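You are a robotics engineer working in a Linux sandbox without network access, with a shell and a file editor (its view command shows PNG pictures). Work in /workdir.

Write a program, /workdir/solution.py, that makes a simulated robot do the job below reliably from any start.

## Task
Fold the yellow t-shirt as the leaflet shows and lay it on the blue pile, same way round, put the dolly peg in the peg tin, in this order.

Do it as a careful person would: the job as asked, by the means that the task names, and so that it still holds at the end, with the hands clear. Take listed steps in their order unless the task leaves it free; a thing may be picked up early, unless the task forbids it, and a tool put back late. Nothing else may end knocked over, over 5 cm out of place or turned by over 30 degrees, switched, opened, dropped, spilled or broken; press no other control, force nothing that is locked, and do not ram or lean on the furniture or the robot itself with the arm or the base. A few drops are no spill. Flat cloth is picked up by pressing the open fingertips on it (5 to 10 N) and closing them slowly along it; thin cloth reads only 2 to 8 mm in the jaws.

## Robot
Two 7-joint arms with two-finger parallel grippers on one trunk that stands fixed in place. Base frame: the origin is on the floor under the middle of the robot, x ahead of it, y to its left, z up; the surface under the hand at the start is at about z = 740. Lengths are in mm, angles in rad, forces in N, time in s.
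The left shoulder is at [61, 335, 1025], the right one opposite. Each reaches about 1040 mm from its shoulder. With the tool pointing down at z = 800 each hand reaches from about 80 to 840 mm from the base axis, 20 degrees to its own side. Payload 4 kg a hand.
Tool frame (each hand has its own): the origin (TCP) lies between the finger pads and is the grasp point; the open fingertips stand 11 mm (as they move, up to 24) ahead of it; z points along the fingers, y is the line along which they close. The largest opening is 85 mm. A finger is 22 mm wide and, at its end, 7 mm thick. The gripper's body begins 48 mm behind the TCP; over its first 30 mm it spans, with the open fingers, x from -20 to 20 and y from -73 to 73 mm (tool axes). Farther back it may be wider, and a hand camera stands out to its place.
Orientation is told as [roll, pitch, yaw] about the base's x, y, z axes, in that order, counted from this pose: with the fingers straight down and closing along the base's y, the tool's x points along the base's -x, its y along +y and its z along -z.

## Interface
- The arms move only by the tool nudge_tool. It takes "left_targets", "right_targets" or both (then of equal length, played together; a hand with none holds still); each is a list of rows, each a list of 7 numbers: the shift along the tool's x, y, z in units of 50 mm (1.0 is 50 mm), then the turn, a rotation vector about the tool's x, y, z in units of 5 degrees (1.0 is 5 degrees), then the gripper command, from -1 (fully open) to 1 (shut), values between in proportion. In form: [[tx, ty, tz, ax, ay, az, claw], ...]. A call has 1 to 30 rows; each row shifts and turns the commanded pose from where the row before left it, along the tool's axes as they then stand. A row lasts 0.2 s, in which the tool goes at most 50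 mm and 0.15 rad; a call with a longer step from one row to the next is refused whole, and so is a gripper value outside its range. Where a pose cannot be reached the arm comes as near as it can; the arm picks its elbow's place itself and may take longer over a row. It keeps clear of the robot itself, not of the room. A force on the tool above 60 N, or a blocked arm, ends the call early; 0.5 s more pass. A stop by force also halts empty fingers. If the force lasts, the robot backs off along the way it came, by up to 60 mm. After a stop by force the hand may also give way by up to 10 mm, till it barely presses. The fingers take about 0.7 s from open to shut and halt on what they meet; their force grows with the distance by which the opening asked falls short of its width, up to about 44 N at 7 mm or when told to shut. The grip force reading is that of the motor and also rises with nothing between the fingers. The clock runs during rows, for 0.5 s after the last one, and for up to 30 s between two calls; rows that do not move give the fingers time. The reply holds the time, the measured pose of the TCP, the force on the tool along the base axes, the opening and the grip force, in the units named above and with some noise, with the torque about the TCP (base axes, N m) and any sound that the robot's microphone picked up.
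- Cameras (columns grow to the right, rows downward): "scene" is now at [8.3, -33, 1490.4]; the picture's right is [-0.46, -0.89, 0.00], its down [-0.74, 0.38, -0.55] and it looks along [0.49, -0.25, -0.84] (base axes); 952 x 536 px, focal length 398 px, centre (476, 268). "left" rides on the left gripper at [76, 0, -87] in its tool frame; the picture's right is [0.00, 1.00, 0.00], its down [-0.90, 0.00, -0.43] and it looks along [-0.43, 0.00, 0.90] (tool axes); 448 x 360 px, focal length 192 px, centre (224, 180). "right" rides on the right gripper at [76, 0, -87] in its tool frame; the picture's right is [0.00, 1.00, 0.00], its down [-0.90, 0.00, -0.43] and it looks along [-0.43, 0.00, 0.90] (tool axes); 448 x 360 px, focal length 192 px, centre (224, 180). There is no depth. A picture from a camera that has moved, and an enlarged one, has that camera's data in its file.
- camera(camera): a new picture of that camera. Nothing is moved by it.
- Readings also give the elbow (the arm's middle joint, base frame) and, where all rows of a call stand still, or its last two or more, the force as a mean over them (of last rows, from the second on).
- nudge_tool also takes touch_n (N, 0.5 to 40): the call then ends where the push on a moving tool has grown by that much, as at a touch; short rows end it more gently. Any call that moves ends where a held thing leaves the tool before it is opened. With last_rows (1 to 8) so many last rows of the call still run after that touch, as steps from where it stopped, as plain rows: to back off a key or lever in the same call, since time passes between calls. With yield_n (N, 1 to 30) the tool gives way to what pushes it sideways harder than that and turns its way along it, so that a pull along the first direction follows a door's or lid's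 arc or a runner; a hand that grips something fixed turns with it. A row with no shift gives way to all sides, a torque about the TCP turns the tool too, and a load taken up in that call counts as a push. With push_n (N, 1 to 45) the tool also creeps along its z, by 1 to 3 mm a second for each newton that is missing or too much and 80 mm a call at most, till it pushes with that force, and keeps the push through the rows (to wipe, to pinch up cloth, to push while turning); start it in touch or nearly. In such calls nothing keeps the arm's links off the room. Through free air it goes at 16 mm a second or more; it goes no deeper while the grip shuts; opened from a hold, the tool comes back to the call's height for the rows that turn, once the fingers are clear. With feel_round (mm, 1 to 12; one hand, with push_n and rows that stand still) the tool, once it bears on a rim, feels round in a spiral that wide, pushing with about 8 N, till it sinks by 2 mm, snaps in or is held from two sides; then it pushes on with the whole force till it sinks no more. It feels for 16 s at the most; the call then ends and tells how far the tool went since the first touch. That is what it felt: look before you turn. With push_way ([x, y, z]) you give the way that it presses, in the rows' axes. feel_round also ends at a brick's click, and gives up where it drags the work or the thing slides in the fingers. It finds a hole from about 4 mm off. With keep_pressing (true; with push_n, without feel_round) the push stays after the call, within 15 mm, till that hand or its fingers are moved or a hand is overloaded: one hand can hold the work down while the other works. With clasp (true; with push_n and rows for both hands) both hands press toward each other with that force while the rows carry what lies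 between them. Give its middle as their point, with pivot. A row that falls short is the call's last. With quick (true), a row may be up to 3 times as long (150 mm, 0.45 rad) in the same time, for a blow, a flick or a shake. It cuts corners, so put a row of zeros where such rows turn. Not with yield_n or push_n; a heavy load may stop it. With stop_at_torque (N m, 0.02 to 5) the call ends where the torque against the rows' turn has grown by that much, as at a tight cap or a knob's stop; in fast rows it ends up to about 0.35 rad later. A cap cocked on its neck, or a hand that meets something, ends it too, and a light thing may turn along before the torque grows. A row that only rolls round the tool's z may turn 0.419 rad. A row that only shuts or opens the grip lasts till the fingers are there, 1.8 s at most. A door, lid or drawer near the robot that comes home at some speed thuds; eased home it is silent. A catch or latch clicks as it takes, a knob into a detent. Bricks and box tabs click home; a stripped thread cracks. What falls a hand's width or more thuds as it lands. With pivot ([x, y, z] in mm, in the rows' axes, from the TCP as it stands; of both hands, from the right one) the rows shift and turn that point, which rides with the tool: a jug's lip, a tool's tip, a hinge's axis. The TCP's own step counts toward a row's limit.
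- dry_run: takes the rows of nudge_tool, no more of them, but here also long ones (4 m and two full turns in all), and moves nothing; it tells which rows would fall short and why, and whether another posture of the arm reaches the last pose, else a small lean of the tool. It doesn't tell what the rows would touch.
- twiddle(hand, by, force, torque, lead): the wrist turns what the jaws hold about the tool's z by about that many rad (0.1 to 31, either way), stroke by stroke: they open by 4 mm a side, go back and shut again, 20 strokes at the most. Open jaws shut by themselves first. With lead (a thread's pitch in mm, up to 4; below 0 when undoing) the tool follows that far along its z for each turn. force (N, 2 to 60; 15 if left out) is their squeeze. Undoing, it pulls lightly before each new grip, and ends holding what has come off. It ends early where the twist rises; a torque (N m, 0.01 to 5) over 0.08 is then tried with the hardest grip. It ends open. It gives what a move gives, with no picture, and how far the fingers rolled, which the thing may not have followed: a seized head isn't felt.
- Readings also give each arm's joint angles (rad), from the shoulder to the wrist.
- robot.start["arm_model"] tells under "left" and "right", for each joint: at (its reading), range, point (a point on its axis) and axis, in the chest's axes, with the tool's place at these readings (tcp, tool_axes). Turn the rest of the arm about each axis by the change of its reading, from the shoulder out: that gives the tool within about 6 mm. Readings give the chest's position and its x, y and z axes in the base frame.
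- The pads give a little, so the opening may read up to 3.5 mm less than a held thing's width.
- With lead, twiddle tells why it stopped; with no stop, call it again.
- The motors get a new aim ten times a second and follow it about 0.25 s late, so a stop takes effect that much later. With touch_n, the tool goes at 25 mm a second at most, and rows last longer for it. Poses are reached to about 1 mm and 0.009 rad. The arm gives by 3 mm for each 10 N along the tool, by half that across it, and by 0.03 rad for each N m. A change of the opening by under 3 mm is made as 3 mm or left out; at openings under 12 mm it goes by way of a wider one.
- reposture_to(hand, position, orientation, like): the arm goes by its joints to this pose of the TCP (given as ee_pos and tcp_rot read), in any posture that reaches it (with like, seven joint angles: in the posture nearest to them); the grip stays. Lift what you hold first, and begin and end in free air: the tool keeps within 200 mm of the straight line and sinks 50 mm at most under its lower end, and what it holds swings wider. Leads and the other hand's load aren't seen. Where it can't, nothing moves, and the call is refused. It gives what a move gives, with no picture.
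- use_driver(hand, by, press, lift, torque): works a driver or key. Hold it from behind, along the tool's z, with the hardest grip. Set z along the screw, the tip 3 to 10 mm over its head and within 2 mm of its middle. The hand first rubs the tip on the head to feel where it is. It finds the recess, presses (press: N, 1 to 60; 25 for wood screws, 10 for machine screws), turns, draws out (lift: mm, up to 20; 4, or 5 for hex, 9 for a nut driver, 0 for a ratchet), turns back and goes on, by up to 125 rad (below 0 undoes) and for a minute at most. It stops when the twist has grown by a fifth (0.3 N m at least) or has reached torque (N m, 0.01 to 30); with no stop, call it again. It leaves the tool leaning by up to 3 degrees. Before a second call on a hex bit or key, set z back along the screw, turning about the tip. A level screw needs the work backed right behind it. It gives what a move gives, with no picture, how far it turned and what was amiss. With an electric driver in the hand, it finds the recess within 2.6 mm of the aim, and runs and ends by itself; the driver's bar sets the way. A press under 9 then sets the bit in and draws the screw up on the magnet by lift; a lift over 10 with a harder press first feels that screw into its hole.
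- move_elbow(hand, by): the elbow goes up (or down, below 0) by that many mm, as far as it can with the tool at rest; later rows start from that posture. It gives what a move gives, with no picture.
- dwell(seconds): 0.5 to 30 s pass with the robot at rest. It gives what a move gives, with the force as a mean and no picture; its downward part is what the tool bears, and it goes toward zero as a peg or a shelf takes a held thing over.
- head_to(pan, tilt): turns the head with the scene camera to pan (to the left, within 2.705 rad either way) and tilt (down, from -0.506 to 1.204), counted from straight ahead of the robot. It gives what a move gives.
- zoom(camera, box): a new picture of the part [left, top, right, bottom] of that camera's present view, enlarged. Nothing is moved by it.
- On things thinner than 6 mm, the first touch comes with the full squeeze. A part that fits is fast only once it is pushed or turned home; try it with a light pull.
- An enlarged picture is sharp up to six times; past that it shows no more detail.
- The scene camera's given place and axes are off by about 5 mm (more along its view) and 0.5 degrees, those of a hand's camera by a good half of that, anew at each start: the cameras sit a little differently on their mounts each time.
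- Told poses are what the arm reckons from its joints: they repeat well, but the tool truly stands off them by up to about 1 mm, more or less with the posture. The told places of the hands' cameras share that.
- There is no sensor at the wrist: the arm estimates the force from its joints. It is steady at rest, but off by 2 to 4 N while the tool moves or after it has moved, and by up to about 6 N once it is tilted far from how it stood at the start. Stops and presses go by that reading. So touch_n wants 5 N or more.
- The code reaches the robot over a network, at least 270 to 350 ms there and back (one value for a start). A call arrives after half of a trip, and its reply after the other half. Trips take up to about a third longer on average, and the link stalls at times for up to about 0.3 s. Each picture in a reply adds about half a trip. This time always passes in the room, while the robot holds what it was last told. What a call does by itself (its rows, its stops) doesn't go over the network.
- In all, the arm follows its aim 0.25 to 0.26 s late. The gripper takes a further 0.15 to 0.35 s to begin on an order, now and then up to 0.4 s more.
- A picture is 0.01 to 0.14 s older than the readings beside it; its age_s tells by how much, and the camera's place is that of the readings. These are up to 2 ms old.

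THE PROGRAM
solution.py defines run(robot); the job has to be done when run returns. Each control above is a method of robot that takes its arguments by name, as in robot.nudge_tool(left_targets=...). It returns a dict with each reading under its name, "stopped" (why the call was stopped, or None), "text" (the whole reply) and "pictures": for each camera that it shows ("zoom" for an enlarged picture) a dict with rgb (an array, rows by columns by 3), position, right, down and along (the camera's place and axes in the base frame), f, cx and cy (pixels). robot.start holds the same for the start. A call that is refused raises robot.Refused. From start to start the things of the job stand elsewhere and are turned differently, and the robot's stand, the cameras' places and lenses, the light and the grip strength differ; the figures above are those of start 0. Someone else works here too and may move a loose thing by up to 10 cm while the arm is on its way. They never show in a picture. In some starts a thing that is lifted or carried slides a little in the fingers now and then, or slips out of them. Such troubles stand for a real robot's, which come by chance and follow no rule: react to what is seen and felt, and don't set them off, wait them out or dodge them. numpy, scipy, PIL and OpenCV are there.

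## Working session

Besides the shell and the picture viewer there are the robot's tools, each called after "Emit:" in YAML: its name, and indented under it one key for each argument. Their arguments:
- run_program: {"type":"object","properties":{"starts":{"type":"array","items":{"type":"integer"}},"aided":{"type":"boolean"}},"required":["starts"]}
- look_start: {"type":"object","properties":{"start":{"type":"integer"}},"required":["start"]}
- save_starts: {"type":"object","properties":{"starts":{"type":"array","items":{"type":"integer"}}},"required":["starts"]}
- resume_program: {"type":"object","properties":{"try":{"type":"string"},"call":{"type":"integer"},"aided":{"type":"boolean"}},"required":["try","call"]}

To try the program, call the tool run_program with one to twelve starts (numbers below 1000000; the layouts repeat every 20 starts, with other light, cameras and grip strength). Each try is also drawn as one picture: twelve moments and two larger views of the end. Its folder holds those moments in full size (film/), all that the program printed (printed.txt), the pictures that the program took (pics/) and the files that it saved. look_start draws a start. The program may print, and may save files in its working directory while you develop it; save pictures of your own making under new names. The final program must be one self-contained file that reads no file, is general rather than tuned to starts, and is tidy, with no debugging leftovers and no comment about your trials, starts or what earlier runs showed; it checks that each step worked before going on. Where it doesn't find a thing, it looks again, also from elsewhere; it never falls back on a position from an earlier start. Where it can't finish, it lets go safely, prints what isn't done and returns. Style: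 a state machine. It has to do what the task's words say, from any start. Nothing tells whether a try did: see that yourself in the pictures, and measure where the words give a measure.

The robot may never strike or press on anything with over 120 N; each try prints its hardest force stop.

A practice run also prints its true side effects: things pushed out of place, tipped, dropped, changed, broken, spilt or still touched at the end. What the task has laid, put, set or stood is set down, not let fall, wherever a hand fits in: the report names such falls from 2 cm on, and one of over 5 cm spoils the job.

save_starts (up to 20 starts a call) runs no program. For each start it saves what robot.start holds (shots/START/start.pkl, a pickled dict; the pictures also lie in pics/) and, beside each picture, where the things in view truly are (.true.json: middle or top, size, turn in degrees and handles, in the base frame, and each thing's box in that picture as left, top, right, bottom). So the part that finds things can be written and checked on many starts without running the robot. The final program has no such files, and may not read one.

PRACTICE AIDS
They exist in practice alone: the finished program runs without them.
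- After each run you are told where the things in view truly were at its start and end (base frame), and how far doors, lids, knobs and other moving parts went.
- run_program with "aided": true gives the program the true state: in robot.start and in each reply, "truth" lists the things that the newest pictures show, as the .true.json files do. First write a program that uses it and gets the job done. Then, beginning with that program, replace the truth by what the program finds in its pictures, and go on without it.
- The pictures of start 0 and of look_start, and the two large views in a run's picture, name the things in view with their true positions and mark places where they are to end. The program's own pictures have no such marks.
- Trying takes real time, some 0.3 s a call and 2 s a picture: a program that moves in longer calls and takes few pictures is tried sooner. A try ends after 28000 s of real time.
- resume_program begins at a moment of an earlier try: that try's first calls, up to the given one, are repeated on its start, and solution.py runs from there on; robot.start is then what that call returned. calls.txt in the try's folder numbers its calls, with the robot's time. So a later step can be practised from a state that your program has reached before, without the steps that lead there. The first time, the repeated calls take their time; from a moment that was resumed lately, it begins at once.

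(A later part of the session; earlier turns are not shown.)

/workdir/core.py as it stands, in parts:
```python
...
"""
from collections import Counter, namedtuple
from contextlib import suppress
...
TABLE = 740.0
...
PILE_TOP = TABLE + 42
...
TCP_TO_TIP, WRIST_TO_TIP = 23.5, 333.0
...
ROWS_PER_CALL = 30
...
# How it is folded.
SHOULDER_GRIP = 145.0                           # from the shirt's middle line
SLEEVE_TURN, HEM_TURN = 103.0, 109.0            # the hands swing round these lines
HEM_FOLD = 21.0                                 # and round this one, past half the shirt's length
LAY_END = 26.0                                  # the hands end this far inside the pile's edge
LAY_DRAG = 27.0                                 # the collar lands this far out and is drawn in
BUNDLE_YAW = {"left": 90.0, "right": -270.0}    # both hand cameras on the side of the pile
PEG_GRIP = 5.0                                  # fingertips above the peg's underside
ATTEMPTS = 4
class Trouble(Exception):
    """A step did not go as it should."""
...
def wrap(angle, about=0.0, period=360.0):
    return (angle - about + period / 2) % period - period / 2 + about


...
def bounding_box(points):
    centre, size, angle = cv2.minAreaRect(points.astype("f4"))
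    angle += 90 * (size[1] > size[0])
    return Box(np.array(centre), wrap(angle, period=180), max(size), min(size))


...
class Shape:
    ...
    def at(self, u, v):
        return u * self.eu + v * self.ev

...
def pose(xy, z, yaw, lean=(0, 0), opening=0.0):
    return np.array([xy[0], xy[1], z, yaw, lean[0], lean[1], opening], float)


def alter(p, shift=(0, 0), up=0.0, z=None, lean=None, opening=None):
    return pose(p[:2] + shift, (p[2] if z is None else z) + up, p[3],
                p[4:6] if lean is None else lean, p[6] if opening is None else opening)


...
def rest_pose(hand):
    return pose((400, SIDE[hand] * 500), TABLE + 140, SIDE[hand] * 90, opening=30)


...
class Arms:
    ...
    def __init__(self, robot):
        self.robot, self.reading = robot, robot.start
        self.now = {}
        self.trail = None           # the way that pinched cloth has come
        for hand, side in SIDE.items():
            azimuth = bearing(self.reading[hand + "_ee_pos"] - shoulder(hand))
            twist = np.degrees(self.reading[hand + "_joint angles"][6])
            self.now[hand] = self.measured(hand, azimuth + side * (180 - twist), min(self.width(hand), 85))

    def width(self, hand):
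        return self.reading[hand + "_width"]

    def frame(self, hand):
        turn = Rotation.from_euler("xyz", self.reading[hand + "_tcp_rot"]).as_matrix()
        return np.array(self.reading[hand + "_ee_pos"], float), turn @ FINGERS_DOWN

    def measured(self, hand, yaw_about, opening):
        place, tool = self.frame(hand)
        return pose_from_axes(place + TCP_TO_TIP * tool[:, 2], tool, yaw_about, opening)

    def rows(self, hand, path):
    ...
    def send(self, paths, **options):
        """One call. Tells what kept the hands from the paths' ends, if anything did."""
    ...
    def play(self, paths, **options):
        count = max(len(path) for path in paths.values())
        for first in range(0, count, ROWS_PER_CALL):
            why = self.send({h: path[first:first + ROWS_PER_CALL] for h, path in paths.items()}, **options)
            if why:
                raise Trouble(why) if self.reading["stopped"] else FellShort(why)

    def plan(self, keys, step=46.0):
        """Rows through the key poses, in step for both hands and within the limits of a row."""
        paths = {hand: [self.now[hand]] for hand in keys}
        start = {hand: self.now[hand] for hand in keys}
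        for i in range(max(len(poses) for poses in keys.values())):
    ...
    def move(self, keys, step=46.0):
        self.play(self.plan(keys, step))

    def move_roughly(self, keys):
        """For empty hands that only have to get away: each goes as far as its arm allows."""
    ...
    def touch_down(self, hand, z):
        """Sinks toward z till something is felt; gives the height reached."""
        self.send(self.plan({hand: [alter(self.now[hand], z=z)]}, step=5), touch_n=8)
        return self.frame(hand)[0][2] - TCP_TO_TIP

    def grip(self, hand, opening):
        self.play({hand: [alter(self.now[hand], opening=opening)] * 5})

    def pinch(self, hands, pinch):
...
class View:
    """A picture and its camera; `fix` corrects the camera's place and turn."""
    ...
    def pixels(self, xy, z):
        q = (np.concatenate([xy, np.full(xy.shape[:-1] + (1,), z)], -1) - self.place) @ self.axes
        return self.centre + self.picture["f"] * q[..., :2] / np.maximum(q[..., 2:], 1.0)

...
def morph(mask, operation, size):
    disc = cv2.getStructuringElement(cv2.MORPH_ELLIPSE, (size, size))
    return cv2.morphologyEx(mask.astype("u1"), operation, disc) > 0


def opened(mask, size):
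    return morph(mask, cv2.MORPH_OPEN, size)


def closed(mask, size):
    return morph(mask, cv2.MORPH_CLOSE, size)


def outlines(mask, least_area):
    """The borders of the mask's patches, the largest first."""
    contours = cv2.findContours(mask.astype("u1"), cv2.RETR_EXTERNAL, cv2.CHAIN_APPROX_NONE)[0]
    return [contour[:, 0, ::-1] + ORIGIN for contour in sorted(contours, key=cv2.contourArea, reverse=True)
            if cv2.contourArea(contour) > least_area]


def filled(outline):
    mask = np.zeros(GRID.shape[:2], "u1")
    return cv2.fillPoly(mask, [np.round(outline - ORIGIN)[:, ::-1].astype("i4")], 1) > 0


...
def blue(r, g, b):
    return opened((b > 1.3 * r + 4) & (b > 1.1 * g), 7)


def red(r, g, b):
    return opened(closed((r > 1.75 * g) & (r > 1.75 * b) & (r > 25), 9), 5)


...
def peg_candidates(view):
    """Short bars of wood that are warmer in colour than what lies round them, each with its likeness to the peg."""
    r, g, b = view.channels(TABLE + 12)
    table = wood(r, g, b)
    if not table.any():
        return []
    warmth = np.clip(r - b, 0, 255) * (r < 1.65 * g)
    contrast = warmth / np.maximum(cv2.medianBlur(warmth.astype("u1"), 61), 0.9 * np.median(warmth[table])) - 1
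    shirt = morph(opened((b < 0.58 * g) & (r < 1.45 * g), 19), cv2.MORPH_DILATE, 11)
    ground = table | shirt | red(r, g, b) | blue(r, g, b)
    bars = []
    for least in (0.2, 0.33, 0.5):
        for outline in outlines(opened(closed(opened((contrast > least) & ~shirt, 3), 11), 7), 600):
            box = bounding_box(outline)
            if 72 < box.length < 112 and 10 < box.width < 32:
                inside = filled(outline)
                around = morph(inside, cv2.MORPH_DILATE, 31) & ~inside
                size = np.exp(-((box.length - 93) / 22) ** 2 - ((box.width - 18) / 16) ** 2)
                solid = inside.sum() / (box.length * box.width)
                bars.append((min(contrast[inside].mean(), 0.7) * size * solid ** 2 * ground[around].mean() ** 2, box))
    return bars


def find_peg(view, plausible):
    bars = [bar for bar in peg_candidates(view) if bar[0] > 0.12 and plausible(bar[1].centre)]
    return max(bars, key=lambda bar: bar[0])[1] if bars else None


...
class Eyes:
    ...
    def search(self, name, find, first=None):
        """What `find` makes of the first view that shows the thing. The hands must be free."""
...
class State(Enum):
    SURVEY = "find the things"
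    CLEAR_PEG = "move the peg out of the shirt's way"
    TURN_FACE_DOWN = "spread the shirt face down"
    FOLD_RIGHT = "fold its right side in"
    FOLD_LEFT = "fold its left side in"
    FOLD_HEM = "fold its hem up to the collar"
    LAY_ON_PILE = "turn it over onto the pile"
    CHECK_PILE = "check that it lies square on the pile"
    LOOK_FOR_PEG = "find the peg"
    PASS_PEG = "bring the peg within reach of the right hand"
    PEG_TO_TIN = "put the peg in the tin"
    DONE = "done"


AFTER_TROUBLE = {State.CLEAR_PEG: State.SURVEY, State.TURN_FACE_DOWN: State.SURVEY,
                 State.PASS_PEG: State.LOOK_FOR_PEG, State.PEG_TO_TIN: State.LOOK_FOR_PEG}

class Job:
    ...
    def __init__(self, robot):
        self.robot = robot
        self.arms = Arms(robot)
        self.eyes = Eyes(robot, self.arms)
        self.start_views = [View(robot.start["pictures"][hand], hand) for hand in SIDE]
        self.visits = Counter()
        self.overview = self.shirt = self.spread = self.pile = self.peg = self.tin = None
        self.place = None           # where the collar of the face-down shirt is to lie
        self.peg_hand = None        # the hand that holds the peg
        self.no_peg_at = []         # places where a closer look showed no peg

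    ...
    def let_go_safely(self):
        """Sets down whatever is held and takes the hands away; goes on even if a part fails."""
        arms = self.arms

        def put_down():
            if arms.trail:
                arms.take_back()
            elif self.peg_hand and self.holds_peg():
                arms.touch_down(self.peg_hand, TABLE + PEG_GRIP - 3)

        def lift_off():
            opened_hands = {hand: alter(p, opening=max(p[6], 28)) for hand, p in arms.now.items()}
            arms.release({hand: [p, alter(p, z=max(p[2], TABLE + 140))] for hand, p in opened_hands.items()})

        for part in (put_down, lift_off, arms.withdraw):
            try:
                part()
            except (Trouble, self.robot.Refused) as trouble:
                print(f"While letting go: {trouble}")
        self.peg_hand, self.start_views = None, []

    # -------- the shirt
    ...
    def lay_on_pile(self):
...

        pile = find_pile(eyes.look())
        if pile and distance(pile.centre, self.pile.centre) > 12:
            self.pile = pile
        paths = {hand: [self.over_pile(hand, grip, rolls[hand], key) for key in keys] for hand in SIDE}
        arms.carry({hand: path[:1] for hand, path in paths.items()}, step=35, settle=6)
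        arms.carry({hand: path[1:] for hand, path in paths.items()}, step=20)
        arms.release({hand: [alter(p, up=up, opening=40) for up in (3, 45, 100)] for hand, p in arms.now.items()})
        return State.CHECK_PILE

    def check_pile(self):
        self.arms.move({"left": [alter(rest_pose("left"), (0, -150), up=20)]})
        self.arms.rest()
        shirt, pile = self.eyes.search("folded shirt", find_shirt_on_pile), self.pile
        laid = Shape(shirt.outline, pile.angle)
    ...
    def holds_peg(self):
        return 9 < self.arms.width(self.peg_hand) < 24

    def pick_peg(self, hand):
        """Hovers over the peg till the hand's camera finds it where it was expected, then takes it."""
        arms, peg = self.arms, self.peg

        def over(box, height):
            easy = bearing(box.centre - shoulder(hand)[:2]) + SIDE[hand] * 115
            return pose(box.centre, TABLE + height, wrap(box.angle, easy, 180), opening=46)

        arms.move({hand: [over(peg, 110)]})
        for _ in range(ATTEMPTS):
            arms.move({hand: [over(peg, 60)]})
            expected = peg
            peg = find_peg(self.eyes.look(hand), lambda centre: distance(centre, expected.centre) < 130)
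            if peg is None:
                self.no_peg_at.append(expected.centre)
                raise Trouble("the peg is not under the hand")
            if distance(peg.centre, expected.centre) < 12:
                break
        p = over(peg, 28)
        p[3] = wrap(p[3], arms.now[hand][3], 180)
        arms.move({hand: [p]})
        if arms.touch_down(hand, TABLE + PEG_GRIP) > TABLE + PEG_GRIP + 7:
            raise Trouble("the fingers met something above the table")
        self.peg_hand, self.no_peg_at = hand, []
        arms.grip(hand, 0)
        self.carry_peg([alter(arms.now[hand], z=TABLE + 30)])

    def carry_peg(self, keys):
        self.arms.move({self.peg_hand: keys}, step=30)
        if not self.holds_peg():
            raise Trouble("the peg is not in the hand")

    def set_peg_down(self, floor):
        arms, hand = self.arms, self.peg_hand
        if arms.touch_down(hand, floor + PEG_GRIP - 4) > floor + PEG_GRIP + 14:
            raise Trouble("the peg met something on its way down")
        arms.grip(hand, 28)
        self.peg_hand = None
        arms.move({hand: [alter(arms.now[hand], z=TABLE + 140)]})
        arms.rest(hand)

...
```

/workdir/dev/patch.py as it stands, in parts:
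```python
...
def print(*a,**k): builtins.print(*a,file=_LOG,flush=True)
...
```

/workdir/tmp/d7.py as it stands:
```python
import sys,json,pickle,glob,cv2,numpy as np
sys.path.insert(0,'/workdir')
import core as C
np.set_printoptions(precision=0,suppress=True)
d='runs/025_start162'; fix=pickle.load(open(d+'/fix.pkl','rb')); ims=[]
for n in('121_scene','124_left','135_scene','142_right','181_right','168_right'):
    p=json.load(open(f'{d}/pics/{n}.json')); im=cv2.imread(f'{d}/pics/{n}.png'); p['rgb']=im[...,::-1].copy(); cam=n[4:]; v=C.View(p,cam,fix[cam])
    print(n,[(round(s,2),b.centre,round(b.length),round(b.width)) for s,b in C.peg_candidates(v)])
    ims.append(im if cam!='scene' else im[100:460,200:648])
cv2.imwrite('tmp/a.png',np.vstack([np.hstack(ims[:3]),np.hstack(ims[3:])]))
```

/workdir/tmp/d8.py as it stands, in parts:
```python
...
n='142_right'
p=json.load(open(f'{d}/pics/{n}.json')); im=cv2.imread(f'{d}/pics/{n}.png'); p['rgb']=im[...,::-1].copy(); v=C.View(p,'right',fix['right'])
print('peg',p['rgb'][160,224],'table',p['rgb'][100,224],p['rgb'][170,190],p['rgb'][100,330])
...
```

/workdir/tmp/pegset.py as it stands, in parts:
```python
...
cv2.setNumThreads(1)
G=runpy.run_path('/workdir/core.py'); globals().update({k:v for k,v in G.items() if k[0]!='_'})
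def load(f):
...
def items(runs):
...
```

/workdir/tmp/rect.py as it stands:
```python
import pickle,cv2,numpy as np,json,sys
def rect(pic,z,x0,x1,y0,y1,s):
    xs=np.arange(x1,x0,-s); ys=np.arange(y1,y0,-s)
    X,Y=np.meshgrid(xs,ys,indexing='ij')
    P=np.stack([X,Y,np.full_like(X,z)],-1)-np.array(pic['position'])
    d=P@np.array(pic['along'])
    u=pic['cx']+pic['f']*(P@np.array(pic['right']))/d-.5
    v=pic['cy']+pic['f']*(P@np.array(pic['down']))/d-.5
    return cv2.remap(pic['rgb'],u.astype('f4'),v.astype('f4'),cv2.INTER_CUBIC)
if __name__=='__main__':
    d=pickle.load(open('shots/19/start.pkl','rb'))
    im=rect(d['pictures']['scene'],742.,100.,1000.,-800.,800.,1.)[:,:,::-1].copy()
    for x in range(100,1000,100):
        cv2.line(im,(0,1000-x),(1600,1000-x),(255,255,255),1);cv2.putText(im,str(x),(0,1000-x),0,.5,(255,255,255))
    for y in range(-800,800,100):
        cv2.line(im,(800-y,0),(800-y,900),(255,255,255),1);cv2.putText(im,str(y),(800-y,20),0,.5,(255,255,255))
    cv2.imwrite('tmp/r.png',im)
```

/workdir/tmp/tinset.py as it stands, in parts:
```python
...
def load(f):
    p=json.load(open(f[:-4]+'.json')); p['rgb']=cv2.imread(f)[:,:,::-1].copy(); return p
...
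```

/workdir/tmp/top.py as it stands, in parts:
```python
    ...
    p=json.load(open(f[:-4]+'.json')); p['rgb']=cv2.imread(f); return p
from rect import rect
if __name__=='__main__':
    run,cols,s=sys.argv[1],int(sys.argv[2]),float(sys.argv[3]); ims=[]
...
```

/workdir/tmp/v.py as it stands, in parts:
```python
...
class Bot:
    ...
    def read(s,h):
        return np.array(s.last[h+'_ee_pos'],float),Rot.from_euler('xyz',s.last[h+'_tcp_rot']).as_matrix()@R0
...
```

View /workdir/tmp/a.png

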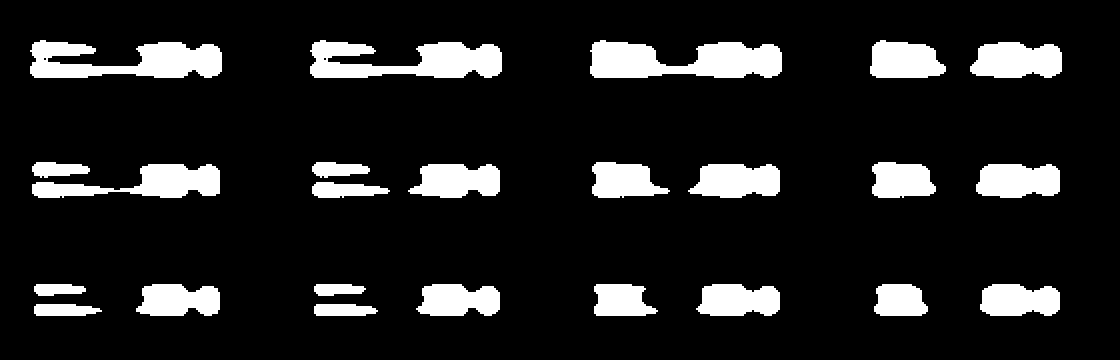

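```bash
cd /workdir && cp core.py old/core_025.py && python3 - <<'E'
s=open('core.py').read()
old=s[s.index("    warmth = np.clip(r - b, 0, 255) * (r < 1.65 * g)"):s.index("def find_peg(")]
new='''    shirt = morph(opened((b < 0.58 * g) & (r < 1.45 * g), 19), cv2.MORPH_DILATE, 11)
    ground = table | shirt | red(r, g, b) | blue(r, g, b)
    bars = []
    for warmth in (r - b, 255 * (r - b) / (r + b + 20)):       # the second is the same in light and shade
        warmth = np.clip(warmth, 0, 255) * (r < 1.65 * g)
        contrast = warmth / np.maximum(cv2.medianBlur(warmth.astype("u1"), 61), 0.9 * np.median(warmth[table])) - 1
        for least in (0.2, 0.33, 0.5):
            for outline in outlines(opened(closed(opened((contrast > least) & ~shirt, 3), 11), 7), 600):
                box = bounding_box(outline)
                if 72 < box.length < 112 and 10 < box.width < 32:
                    inside = filled(outline)
                    around = morph(inside, cv2.MORPH_DILATE, 31) & ~inside
                    size = np.exp(-((box.length - 93) / 22) ** 2 - ((box.width - 18) / 16) ** 2)
                    shape = size * (inside.sum() / (box.length * box.width)) ** 2
                    bars.append((min(contrast[inside].mean(), 0.7) * shape * ground[around].mean() ** 2, box))
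    return bars


'''
open('core.py','w').write(s.replace(old,new))
E
nproc; python3 tmp/d7.py; time python3 tmp/pegset.py 025 023; sed 's#/workdir/core.py#/workdir/old/core_025.py#' tmp/pegset.py > tmp/pegset_old.py; time python3 tmp/pegset_old.py 025 023
```

```text
2
121_scene [(np.float64(0.23), array([564., 329.]), 92, 19), (np.float64(0.22), array([558., 326.]), 94, 24), (np.float64(0.31), array([556., 324.]), 91, 19)]
124_left [(np.float64(0.49), array([561., 331.]), 94, 18), (np.float64(0.56), array([561., 332.]), 93, 16), (np.float64(0.49), array([561., 330.]), 95, 20), (np.float64(0.54), array([561., 330.]), 95, 18), (np.float64(0.44), array([560., 331.]), 92, 14)]
135_scene [(np.float64(0.31), array([440.,  22.]), 92, 18), (np.float64(0.24), array([440.,  23.]), 86, 16), (np.float64(0.28), array([434.,  21.]), 92, 22), (np.float64(0.29), array([434.,  21.]), 88, 17)]
142_right [(np.float64(0.48), array([437.,  20.]), 96, 18), (np.float64(0.42), array([437.,  21.]), 94, 18)]
181_right [(np.float64(0.01), array([ 605., -219.]), 74, 25), (np.float64(0.48), array([437.,  20.]), 96, 18), (np.float64(0.41), array([437.,  21.]), 94, 18)]
168_right []
scene 592 [0.06 0.14 0.17 0.23 0.39 0.67]
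left 72 [0.07 0.1  0.14 0.3  0.57 0.73]
right 186 [0.05 0.12 0.14 0.32 0.54 0.71]
[('023_start104/pics/000_right.png', np.float64(0.05)), ('025_start176/pics/103_scene.png', np.float64(0.06)), ('023_start125/pics/101_scene.png', np.float64(0.07)), ('023_start121/pics/135_right.png', np.float64(0.07)), ('023_start125/pics/032_left.png', np.float64(0.07)), ('023_start111/pics/103_scene.png', np.float64(0.08)), ('025_start162/pics/103_scene.png', np.float64(0.08)), ('025_start164/pics/032_left.png', np.float64(0.11)), ('025_start174/pics/000_right.png', np.float64(0.12)), ('025_start160/pics/032_left.png', np.float64(0.13)), ('023_start123/pics/142_right.png', np.float64(0.13)), ('023_start121/pics/030_scene.png', np.float64(0.13)), ('023_start121/pics/143_right.png', np.float64(0.13)), ('025_start174/pics/168_right.png', np.float64(0.13)), ('023_start123/pics/136_right.png', np.float64(0.14)), ('025_start176/pics/070_scene.png', np.float64(0.14)), ('023_start119/pics/070_scene.png', np.float64(0.14)), ('025_start176/pics/113_scene.png', np.float64(0.15)), ('025_start171/pics/102_scene.png', np.float64(0.15)), ('023_start113/pics/104_scene.png', np.float64(0.15))]
023_start112/pics/089_scene.png 0 [   0.38  320.64 -811.31]
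023_start112/pics/091_scene.png 0 [  0.37 362.25 748.54]
023_start113/pics/114_scene.png 0 [  0.34 794.09 282.23]
025_start173/pics/111_scene.png 0 [  0.3 939.  264.5]
023_start128/pics/007_scene.png 0.22 [  0.27 448.   404.5 ]
023_start135/pics/093_scene.png 0 [  0.26 656.41 630.73]
025_start177/pics/090_scene.png 0 [   0.26  326.85 -812.07]
023_start121/pics/089_scene.png 0 [  0.24 305.04 578.06]
scene 587 [0.06 0.13 0.16 0.22 0.39 0.67]
left 70 [0.07 0.09 0.21 0.33 0.57 0.73]
right 180 [0.05 0.07 0.13 0.35 0.54 0.71]
[('023_start104/pics/000_right.png', np.float64(0.05)), ('025_start176/pics/103_scene.png', np.float64(0.06)), ('025_start162/pics/103_scene.png', np.float64(0.06)), ('025_start174/pics/000_right.png', np.float64(0.07)), ('023_start125/pics/101_scene.png', np.float64(0.07)), ('023_start121/pics/135_right.png', np.float64(0.07)), ('023_start125/pics/032_left.png', np.float64(0.07)), ('023_start111/pics/103_scene.png', np.float64(0.08)), ('023_start129/pics/114_scene.png', np.float64(0.08)), ('025_start164/pics/032_left.png', np.float64(0.1)), ('023_start121/pics/030_scene.png', np.float64(0.11)), ('025_start174/pics/195_right.png', np.float64(0.13)), ('025_start174/pics/168_right.png', np.float64(0.13)), ('023_start121/pics/143_right.png', np.float64(0.13)), ('023_start129/pics/122_scene.png', np.float64(0.14)), ('023_start129/pics/028_scene.png', np.float64(0.14)), ('023_start123/pics/136_right.png', np.float64(0.14)), ('025_start176/pics/070_scene.png', np.float64(0.14)), ('023_start119/pics/070_scene.png', np.float64(0.14)), ('023_start129/pics/030_scene.png', np.float64(0.15))]
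023_start112/pics/091_scene.png 0 [  0.37 362.25 748.54]
023_start113/pics/114_scene.png 0 [   0.33  701.38 -128.53]
023_start112/pics/089_scene.png 0 [   0.28  324.66 -813.12]
023_start128/pics/007_scene.png 0.22 [  0.27 448.   404.5 ]
025_start177/pics/090_scene.png 0 [   0.26  326.85 -812.07]
023_start128/pics/090_scene.png 0 [  0.24 209.93 675.3 ]
025_start173/pics/111_scene.png 0 [  0.24 938.5  262.5 ]
025_start160/pics/033_right.png 0 [   0.23  696.92 -445.65]/workdir/core.py:591: RuntimeWarning: divide by zero encountered in divide
  contrast = warmth / np.maximum(cv2.medianBlur(warmth.astype("u1"), 61), 0.9 * np.median(warmth[table])) - 1
/workdir/core.py:591: RuntimeWarning: invalid value encountered in divide
  contrast = warmth / np.maximum(cv2.medianBlur(warmth.astype("u1"), 61), 0.9 * np.median(warmth[table])) - 1
/workdir/core.py:591: RuntimeWarning: divide by zero encountered in divide
  contrast = warmth / np.maximum(cv2.medianBlur(warmth.astype("u1"), 61), 0.9 * np.median(warmth[table])) - 1
/workdir/core.py:591: RuntimeWarning: invalid value encountered in divide
  contrast = warmth / np.maximum(cv2.medianBlur(warmth.astype("u1"), 61), 0.9 * np.median(warmth[table])) - 1

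real	2m8.123s
user	4m2.673s
sys	0m10.607s
/workdir/old/core_025.py:587: RuntimeWarning: divide by zero encountered in divide
  contrast = warmth / np.maximum(cv2.medianBlur(warmth.astype("u1"), 61), 0.9 * np.median(warmth[table])) - 1
/workdir/old/core_025.py:587: RuntimeWarning: invalid value encountered in divide
  contrast = warmth / np.maximum(cv2.medianBlur(warmth.astype("u1"), 61), 0.9 * np.median(warmth[table])) - 1
/workdir/old/core_025.py:587: RuntimeWarning: divide by zero encountered in divide
  contrast = warmth / np.maximum(cv2.medianBlur(warmth.astype("u1"), 61), 0.9 * np.median(warmth[table])) - 1
/workdir/old/core_025.py:587: RuntimeWarning: invalid value encountered in divide
  contrast = warmth / np.maximum(cv2.medianBlur(warmth.astype("u1"), 61), 0.9 * np.median(warmth[table])) - 1

real	1m35.168s
user	2m58.531s
sys	0m9.984s
```

```bash
cd /workdir && cat > tmp/d9.py <<'E'
import sys,json,pickle,glob,cv2,numpy as np
sys.path.insert(0,'/workdir')
from core import *
np.set_printoptions(precision=0,suppress=True)
ims=[]
for n in sys.argv[1:]:
    d,n=n.split('/'); d='runs/'+d
    p=json.load(open(f'{d}/pics/{n}.json')); im=cv2.imread(f'{d}/pics/{n}.png'); p['rgb']=im[...,::-1].copy(); cam=n[4:]; v=View(p,cam)
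    C=sorted(peg_candidates(v),key=lambda c:-c[0])
    print(d,n,[(round(float(s),2),b.centre,round(b.length),round(b.width)) for s,b in C[:4]])
    for s,b in C[:6]:
        q=v.pixels(b.centre[None],752)[0].astype(int); cv2.circle(im,tuple(map(int,q)),32,(0,0,255),1); cv2.putText(im,'%.2f'%s,(int(q[0])+30,int(q[1])),0,.4,(0,0,255))
    ims.append(im if cam!='scene' else cv2.resize(im,(896,504))[:360] if 0 else im)
W=1904; rows=[];cur=[]
def fin(cur):
    h=max(i.shape[0] for i in cur); r=np.hstack([np.pad(i,((0,h-i.shape[0]),(0,0),(0,0))) for i in cur]); rows.append(np.pad(r,((0,0),(0,W-r.shape[1]),(0,0))))
for i in ims:
    if sum(c.shape[1] for c in cur)+i.shape[1]>W: fin(cur); cur=[]
    cur.append(i)
fin(cur); cv2.imwrite('tmp/a.png',np.vstack(rows))
E
python3 tmp/d9.py 023_start121/135_right 023_start121/143_right 023_start123/142_right 025_start174/168_right 023_start128/007_scene 023_start113/114_scene 023_start135/093_scene 023_start112/091_scene
```

```text
runs/023_start121 135_right [(0.07, array([ 570., -404.]), 111, 30), (0.07, array([ 570., -404.]), 111, 30), (0.07, array([ 570., -404.]), 111, 30), (0.07, array([ 570., -404.]), 111, 30)]
runs/023_start121 143_right [(0.13, array([ 570., -419.]), 83, 30)]
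runs/023_start123 142_right [(0.13, array([ 670., -507.]), 107, 29)]
runs/025_start174 168_right [(0.13, array([ 669., -553.]), 96, 29), (0.13, array([ 670., -553.]), 110, 25)]
runs/023_start128 007_scene [(0.27, array([448., 405.]), 94, 29), (0.22, array([447., 404.]), 97, 31), (0.12, array([ 524., -346.]), 87, 22)]
runs/023_start113 114_scene [(0.34, array([794., 282.]), 87, 11), (0.33, array([ 701., -129.]), 95, 17), (0.21, array([ 163., -612.]), 101, 20), (0.21, array([ 704., -130.]), 89, 28)]
runs/023_start135 093_scene [(0.26, array([656., 631.]), 83, 21), (0.19, array([ 115., -358.]), 77, 20), (0.17, array([123., 383.]), 75, 19), (0.15, array([ 118., -368.]), 103, 25)]
runs/023_start112 091_scene [(0.37, array([362., 749.]), 84, 17), (0.27, array([941., 161.]), 76, 16), (0.25, array([ 384., -639.]), 93, 27), (0.24, array([123., 396.]), 89, 22)]
```

View /workdir/tmp/a.png

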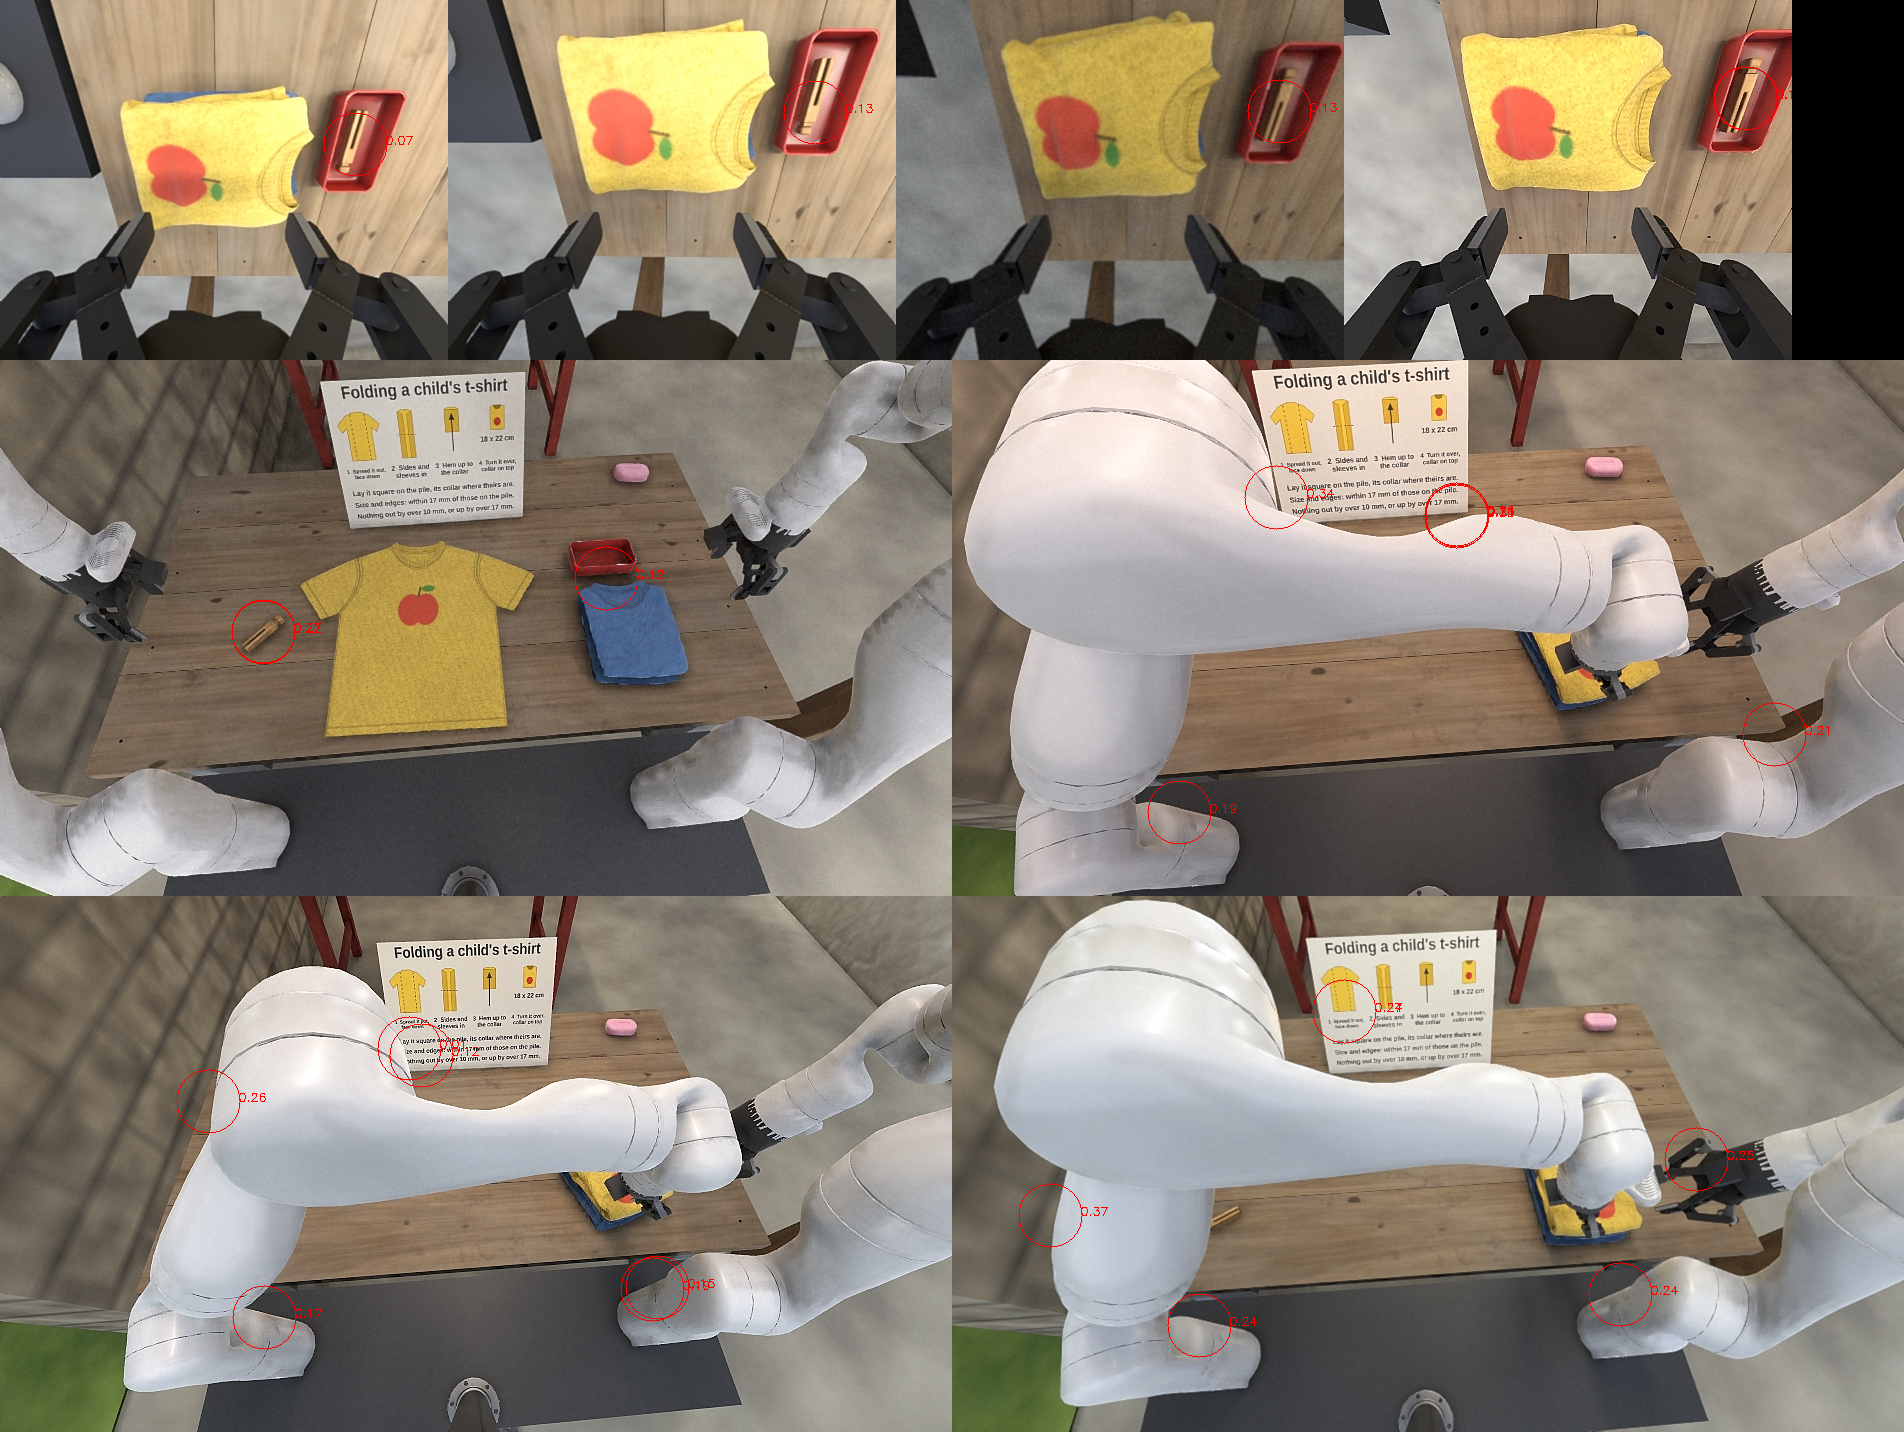

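```bash
cd /workdir && grep -h "left the tool" runs/02[1-5]*/log.txt | cut -c1-420 | head; echo; grep -h -A8 "TEXT.*left the tool" runs/025_start164/log.txt runs/025_start178/log.txt | cut -c1-220 | head -40; python3 tmp/top.py 025 1900 1.8 i=1
```

```text
   TEXT pinch stopped in row 1 (right hand): the held thing left the tool; the commanded pose is now the measured one ['stopped in row 1 (right hand): the held thing left the tool; the commanded pose is now the measured one']
   TEXT pinch stopped in row 1 (right hand): the held thing left the tool; the commanded pose is now the measured one ['stopped in row 1 (right hand): the held thing left the tool; the commanded pose is now the measured one']
   TEXT pinch<fold_hem stopped in row 6 (left hand): the held thing left the tool; the commanded pose is now the measured one ['stopped in row 6 (left hand): the held thing left the tool; the commanded pose is now the measured one']
Could not fold its hem up to the collar: stopped in row 6 (left hand): the held thing left the tool; the commanded pose is now the measured one
   TEXT pinch<fold_hem stopped in row 6 (right hand): the held thing left the tool; the commanded pose is now the measured one ['stopped in row 6 (right hand): the held thing left the tool; the commanded pose is now the measured one']
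Could not fold its hem up to the collar: stopped in row 6 (right hand): the held thing left the tool; the commanded pose is now the measured one
   TEXT AFTER stopped in row 2 (right hand): the held thing left the tool; the commanded pose is now the measured one ['stopped in row 2 (right hand): the held thing left the tool; the commanded pose is now the measured one']

   TEXT pinch<fold_hem stopped in row 6 (left hand): the held thing left the tool; the commanded pose is now the measured one ['stopped in row 6 (left hand): the held thing left the tool; the commanded pose is now the me
pinch<fold_hem t=178.3 real=792 
    l [649.3  70.8 745.  271.9  -0.4   4.1  36. ] tip[649.3  70.8 745. ] F[1.4, 1.0, 0.8] w14.4 g0.2 j[0.6, 1.08, 0.52, 1.08, -0.6, 1.09, -1.66] 
    r [ 642.5  -63.5  745.  -268.     0.1   -4.3   36. ] tip[642.5 -63.5 745. ] F[-0.3, -1.2, 1.3] w4.8 g7.1 j[0.62, 1.07, 0.52, 1.09, -0.6, 1.09, -1.59]
Could not fold its hem up to the collar: stopped in row 6 (left hand): the held thing left the tool; the commanded pose is now the measured one
move_roughly<release<_rel t=182.1 real=812 
    l [649.3  70.8 880.  271.9  -0.4   4.1  36. ] tip[649.7  71.2 878.1] F[-0.3, 0.2, -1.2] w36.0 g0.1 j[0.6, 0.93, 0.56, 0.94, -0.52, 1.36, -1.73] 
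    r [ 642.5  -63.5  880.  -268.     0.1   -4.3   36. ] tip[642.5 -63.9 878.4] F[-1.5, 1.0, 0.6] w36.5 g0.0 j[0.61, 0.92, 0.56, 0.95, -0.52, 1.36, -1.68]
move_roughly<withdraw<let_go_safely t=184.5 real=815 
--
   TEXT AFTER stopped in row 2 (right hand): the held thing left the tool; the commanded pose is now the measured one ['stopped in row 2 (right hand): the held thing left the tool; the commanded pose is now the measured 
AFTER t=308.8 real=1380 
    l [400.1 500.  880.   89.8  -0.1   0.1  28. ] tip[399.9 500.  880.1] F[1.2, -0.3, 0.3] w28.0 g0.1 j[-0.58, 0.36, -0.14, 1.94, 0.06, 0.85, 1.98] 
    r [ 412.5 -356.4  835.6  -91.3   -0.2    0.1   40. ] tip[ 412.5 -356.4  835.6] F[0.4, -0.2, 1.4] w40.0 g0.1 j[-0.22, 0.39, -0.19, 2.08, 0.12, 0.67, 1.5]
```

View /workdir/tmp/a.png

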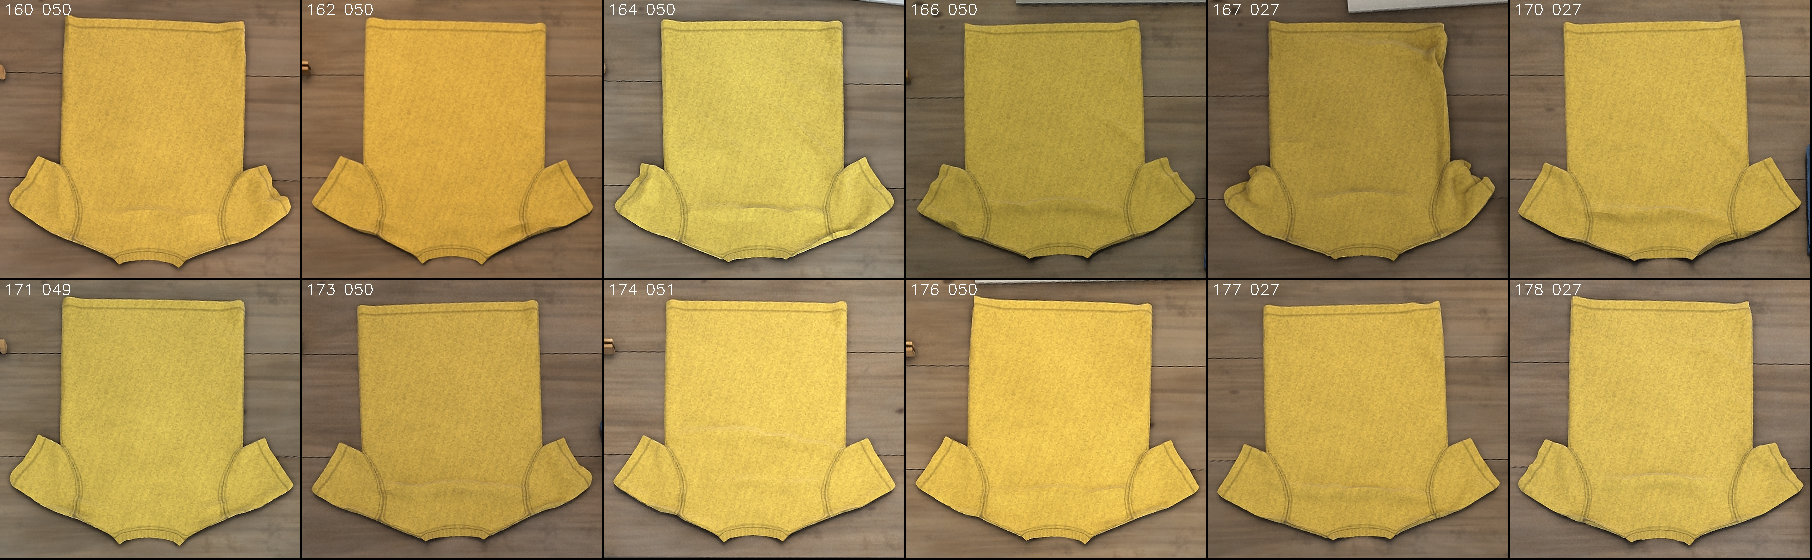

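```bash
cd /workdir && grep VARIANT runs/025*/log.txt | cut -c10-; python3 - <<'E'
s=open('core.py').read()
def rep(a,b):
    global s
    assert s.count(a)==1,(s.count(a),a)
    s=s.replace(a,b)
rep("SHOULDER_GRIP = 145.0 ","SHOULDER_GRIP = 160.0 ")
rep("LAY_END = 26.0 ","LAY_END = 24.0 ")
rep('''from collections import Counter''','''import re
from collections import Counter''')
rep('''PEG_GRIP = 5.0 ''','''PATS = ((-40, -45, 90), (-40, 0, 90), (-40, 45, 90), (65, 0, 0))    # u, v and yaw on the pile
PEG_GRIP = 5.0 ''')
rep('''            why = self.send({h: path[first:first + ROWS_PER_CALL] for h, path in paths.items()}, **options)
            if why:
''','''            why = self.send({h: path[first:first + ROWS_PER_CALL] for h, path in paths.items()}, **options)
            lost = re.search(r"row (\\d+).*left the tool", why or "")
            if lost and not (self.trail or self.holding):
                # Cloth that was only touched has come off the fingertips.
                rest = {hand: path[first + int(lost[1]):] or path[-1:] for hand, path in paths.items()}
                return self.play(self.plan(rest), **options)
            if why:
''')
rep('''        self.trail = None           # the way that pinched cloth has come
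''','''        self.trail = None           # the way that pinched cloth has come
        self.holding = None         # the hand that holds the peg
''')
rep('''        self.send(self.plan({hand: [alter(self.now[hand], z=z)]}, step=5), touch_n=8)
        return self.frame(hand)[0][2] - TCP_TO_TIP
''','''        goal = alter(self.now[hand], z=z)
        self.send(self.plan({hand: [goal]}, step=5), touch_n=8)
        self.now[hand] = self.measured(hand, goal[3], goal[6])
        return self.now[hand][2]
''')
rep('''    def grip(self, hand, opening):
        self.play({hand: [alter(self.now[hand], opening=opening)] * 5})
''','''    def grip(self, hand, opening, up=0.0):
        self.play({hand: [alter(self.now[hand], up=up, opening=opening)] * 5})
''')
rep('''        self.peg_hand = None        # the hand that holds the peg
''','')
rep('''            elif self.peg_hand and self.holds_peg():
                arms.touch_down(self.peg_hand, TABLE + PEG_GRIP - 3)
''','''            elif arms.holding and self.holds_peg():
                arms.touch_down(arms.holding, TABLE + PEG_GRIP - 2)
''')
rep('''        self.peg_hand, self.start_views = None, []
''','''        self.start_views = []
''')
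rep('''        self.trail = None
        self.move_roughly({hand: poses[:1] * 4''','''        self.trail = self.holding = None
        self.move_roughly({hand: poses[:1] * 4''')
rep("self.arms.width(self.peg_hand)","self.arms.width(self.arms.holding)")
rep("        self.peg_hand, self.no_peg_at = hand, []\n","        arms.holding, self.no_peg_at = hand, []\n")
rep("self.arms.move({self.peg_hand: keys}, step=30)","self.arms.move({self.arms.holding: keys}, step=30)")
rep('''        arms, hand = self.arms, self.peg_hand
        if arms.touch_down(hand, floor + PEG_GRIP - 4) > floor + PEG_GRIP + 14:
            raise Trouble("the peg met something on its way down")
        arms.grip(hand, 28)
        self.peg_hand = None
''','''        arms, hand = self.arms, self.arms.holding
        if arms.touch_down(hand, floor + PEG_GRIP - 2) > floor + PEG_GRIP + 14:
            raise Trouble("the peg met something on its way down")
        arms.holding = None
        arms.grip(hand, 28, up=2)
''')
rep('''    CHECK_PILE = "check''','''    SMOOTH = "pat it flat"
    CHECK_PILE = "check''')
rep('''        return State.CHECK_PILE

    def check_pile(self):
        self.arms.move({"left": [alter(rest_pose("left"), (0, -150), up=20)]})
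        self.arms.rest()
''','''        arms.move_roughly({"left": [alter(rest_pose("left"), (0, -150), up=20)]})
        return State.SMOOTH

    def smooth(self):
        """Presses down the places where the cloth bulges after the laying."""
        arms, pile = self.arms, self.pile
        arms.rest()
        for u, v, turn in PATS:
            above = pose(pile.centre + pile.at(u, v), PILE_TOP + 55, wrap(pile.angle + turn, -100, 180), opening=40)
            arms.move({"right": [alter(above, up=20), above]})
            arms.touch_down("right", PILE_TOP - 4)
            arms.move({"right": [above]})
        arms.move({"right": [alter(rest_pose("right"), up=20)]})
        return State.CHECK_PILE

    def check_pile(self):
        self.arms.rest()
''')
rep('''AFTER_TROUBLE = {State.CLEAR_PEG: State.SURVEY, State.TURN_FACE_DOWN: State.SURVEY,
''','''AFTER_TROUBLE = {State.CLEAR_PEG: State.SURVEY, State.TURN_FACE_DOWN: State.SURVEY, State.SMOOTH: State.CHECK_PILE,
''')
rep('''        contrast = warmth / np.maximum(cv2.medianBlur(warmth.astype("u1"), 61), 0.9 * np.median(warmth[table])) - 1
''','''        usual = np.maximum(cv2.medianBlur(warmth.astype("u1"), 61), max(0.9 * np.median(warmth[table]), 1))
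        contrast = warmth / usual - 1
''')
open('core.py','w').write(s)
E
grep -n "peg_hand" core.py tmp/mime.py; cat tmp/mime.py; cat tmp/ev.py
```

```text
start160/log.txt:VARIANT {}
start162/log.txt:VARIANT {'SHOULDER_GRIP': 160.0}
start164/log.txt:VARIANT {'SHOULDER_GRIP': 160.0}
start166/log.txt:VARIANT {}
start167/log.txt:VARIANT {}
start170/log.txt:VARIANT {}
start171/log.txt:VARIANT {'SHOULDER_GRIP': 160.0}
start173/log.txt:VARIANT {'SHOULDER_GRIP': 178.0}
start174/log.txt:VARIANT {'SHOULDER_GRIP': 160.0}
start176/log.txt:VARIANT {'SHOULDER_GRIP': 160.0}
start177/log.txt:VARIANT {}
start178/log.txt:VARIANT {}
tmp/mime.py:30:    def setp(floor): W['peg']=Box(job.arms.now[job.peg_hand][:2],90,92,16); sp(floor)
# kinematic dry run of the whole job on ideal shapes
import sys,os,runpy,json,numpy as np
sys.path.insert(0,'/workdir/tmp'); os.environ['OMP_NUM_THREADS']='1'
from kin import Fake
from multiprocessing import Pool
os.chdir('/workdir/tmp')
def dense(P):
    P=np.array(P,float); return np.concatenate([np.linspace(a,c,int(np.linalg.norm(a-c))+1,endpoint=False) for a,c in zip(P,np.roll(P,-1,0))])
H=[(0,163),(258,163),(247,203),(340,255),(406,140),(443,55),(432,0)]; H=np.array(H+[(u,-v) for u,v in H[-2::-1]],float)
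def one(k):
    G=runpy.run_path('/workdir/solution.py')['run'].__globals__; out=[]; G['print']=lambda *a,**kw:out.append(' '.join(map(str,a))) if str(a[0]).startswith(('Could','Not','While','NOREP','Trace','   TEXT','PLAN')) else None
    G.update(eval(sys.argv[1]) if len(sys.argv)>1 else {})
    f=Fake(k); T=f.start['truth']; unit=G['unit']; Box=G['Box']; job=G['Job'](f); E=job.eyes
    g=lambda n:[t for t in T if t['name']==n and 'centre' in t]
    sh=g('yellow t-shirt')[0]; o=np.mean(sh['own_corners'][:2],0)[:2]; a=G['bearing'](np.array(sh['neck'][:2])-o)
    up=dense([o+u*unit(a)+v*unit(a+90) for u,v in H]); pl=max(g('folded blue t-shirt'),key=lambda t:t['centre'][2]); c=np.array(pl['centre'][:2]); pa=pl['yaw']+90
    pile=G['Bundle'](dense([c+u*unit(pa)+v*unit(pa+90) for u,v in((-115,-87),(85,-87),(103,-55),(92,0),(103,55),(85,87),(-115,87))]),180)
    W=dict(peg=Box(np.array(g('dolly peg')[0]['centre'][:2]),g('dolly peg')[0]['yaw'],92,16),stage=0); tin=Box(np.array(g('peg tin')[0]['centre'][:2]),90,137,75)
    def search(name,find,first=None):
        if name=='free place': return find(None)
        return {'shirt':up,'pile':pile,'folded shirt':pile,'peg':W['peg'],'tin':tin}[name]
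    E.search=search; E.look=lambda *a:None; E.check_unmoved=lambda *a:None
    G.update(find_free_spot=lambda v,w,b=None:w+(0,20),find_pile=lambda v:pile,find_tin=lambda v:tin,find_peg=lambda v,p:W['peg'],shows_print=lambda *a:W['stage']==0,find_shirt_on_pile=lambda v:pile)
    def meas(v): job.shirt=G['Garment'](up,180)
    job.measure_spread_shirt=meas; job.holds_peg=lambda:True
    rel=job.arms.release
    def release(keys): W['stage']+=1; rel(keys)
    job.arms.release=release
    sp=job.set_peg_down
    def setp(floor): W['peg']=Box(job.arms.now[job.peg_hand][:2],90,92,16); sp(floor)
    job.set_peg_down=setp
    pl0=job.plan_laying
    def plan(*a):
        r=pl0(*a); out.append('pitch %d,%d roll %d/%d'%(r[0][1][2],r[0][-1][2],*r[1].values())); return r
    job.plan_laying=plan
    def las(kind,z,centre=None):
        P=np.c_[443-H[:,0],H[:,1]]; s=W['stage']
        if s>=2: P[:,1]=np.maximum(P[:,1],-91)
        if s>=3: P[:,1]=np.minimum(P[:,1],91)
        if s>=4: P[:,0]=np.minimum(P[:,0],224)
        return kind(dense(P+job.place),0)
    job.look_at_shirt=las
    job.run()
    tight=sorted((v[0],t) for t,v in f.gaps.items())[:2]
    return '%2d t%d %s %s j6 %.1f/%.1f jmax %.2f %s'%(k,f.s['time'],''.join(s.name[0]+s.name[-1].lower() for s,n in job.visits.items() if 'PEG' in s.name for _ in range(n)),tight,*f.j6.values(),f.j7,[x[-260:] for x in out[:3]])
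if __name__=='__main__':
    with Pool(os.cpu_count()) as p:
        for s in p.map(one,range(20),1): print(s.replace("'",''))
# events and final fit of a run
import sys,glob,re,json,numpy as np
for d in sorted(glob.glob(f'runs/{sys.argv[1]}_start*')):
    k=int(d.split('start')[1]); t=open(d+'/log.txt').read()
    pl=max([x for x in json.load(open(f'shots/{k%20}/pics/000_scene.true.json'))['things'] if x['name']=='folded blue t-shirt'],key=lambda x:x['centre'][2])
    S=re.findall(r'^SHAPE a (\S+) mid \S+ w (\S+) len (\S+) area \S+ \| L (\S+) (\S+) R (\S+) (\S+)',t,re.M); s='%d'%k
    st=[x for x in S if float(x[1])<240 and float(x[2])>330]; bu=[x for x in S if float(x[2])<330]
    if S: s+=' flat %s,%s'%S[0][1:3]
    if st: s+=' strip L%s,%s R%s,%s'%st[-1][3:]
    if bu: s+=' bun %sx%s'%bu[-1][1:3]
    m=re.findall(r"TRUTH (\{'name': 'yellow.*)",t)
    if m:
        T=eval(m[-1]); c=np.array(pl['centre'][:2]); a=np.radians(pl['yaw']+90); R=np.array([[np.cos(a),-np.sin(a)],[np.sin(a),np.cos(a)]])
        C=(np.array(T['corners'])[:,:2]-c)@R; C=C[np.argsort(np.arctan2(C[:,1],C[:,0]))]; n=(np.array(T['neck'][:2])-c)@R
        s+=' | '+' '.join('%d,%d'%tuple(x) for x in C)+' neck %d,%d top %d'%(*n,T['top_z'])
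    print(s,*re.findall(r'^VARIANT (\{.+\})',t,re.M))
    ev=[l[:170] for l in t.split('\n') if l.startswith(('Could','Not ','While','NOREP','SEARCH','The pile')) or 'Error' in l]
    seen=[]
    for e in ev:
        if e not in seen: seen.append(e); print('      ',ev.count(e),'x',e)
```

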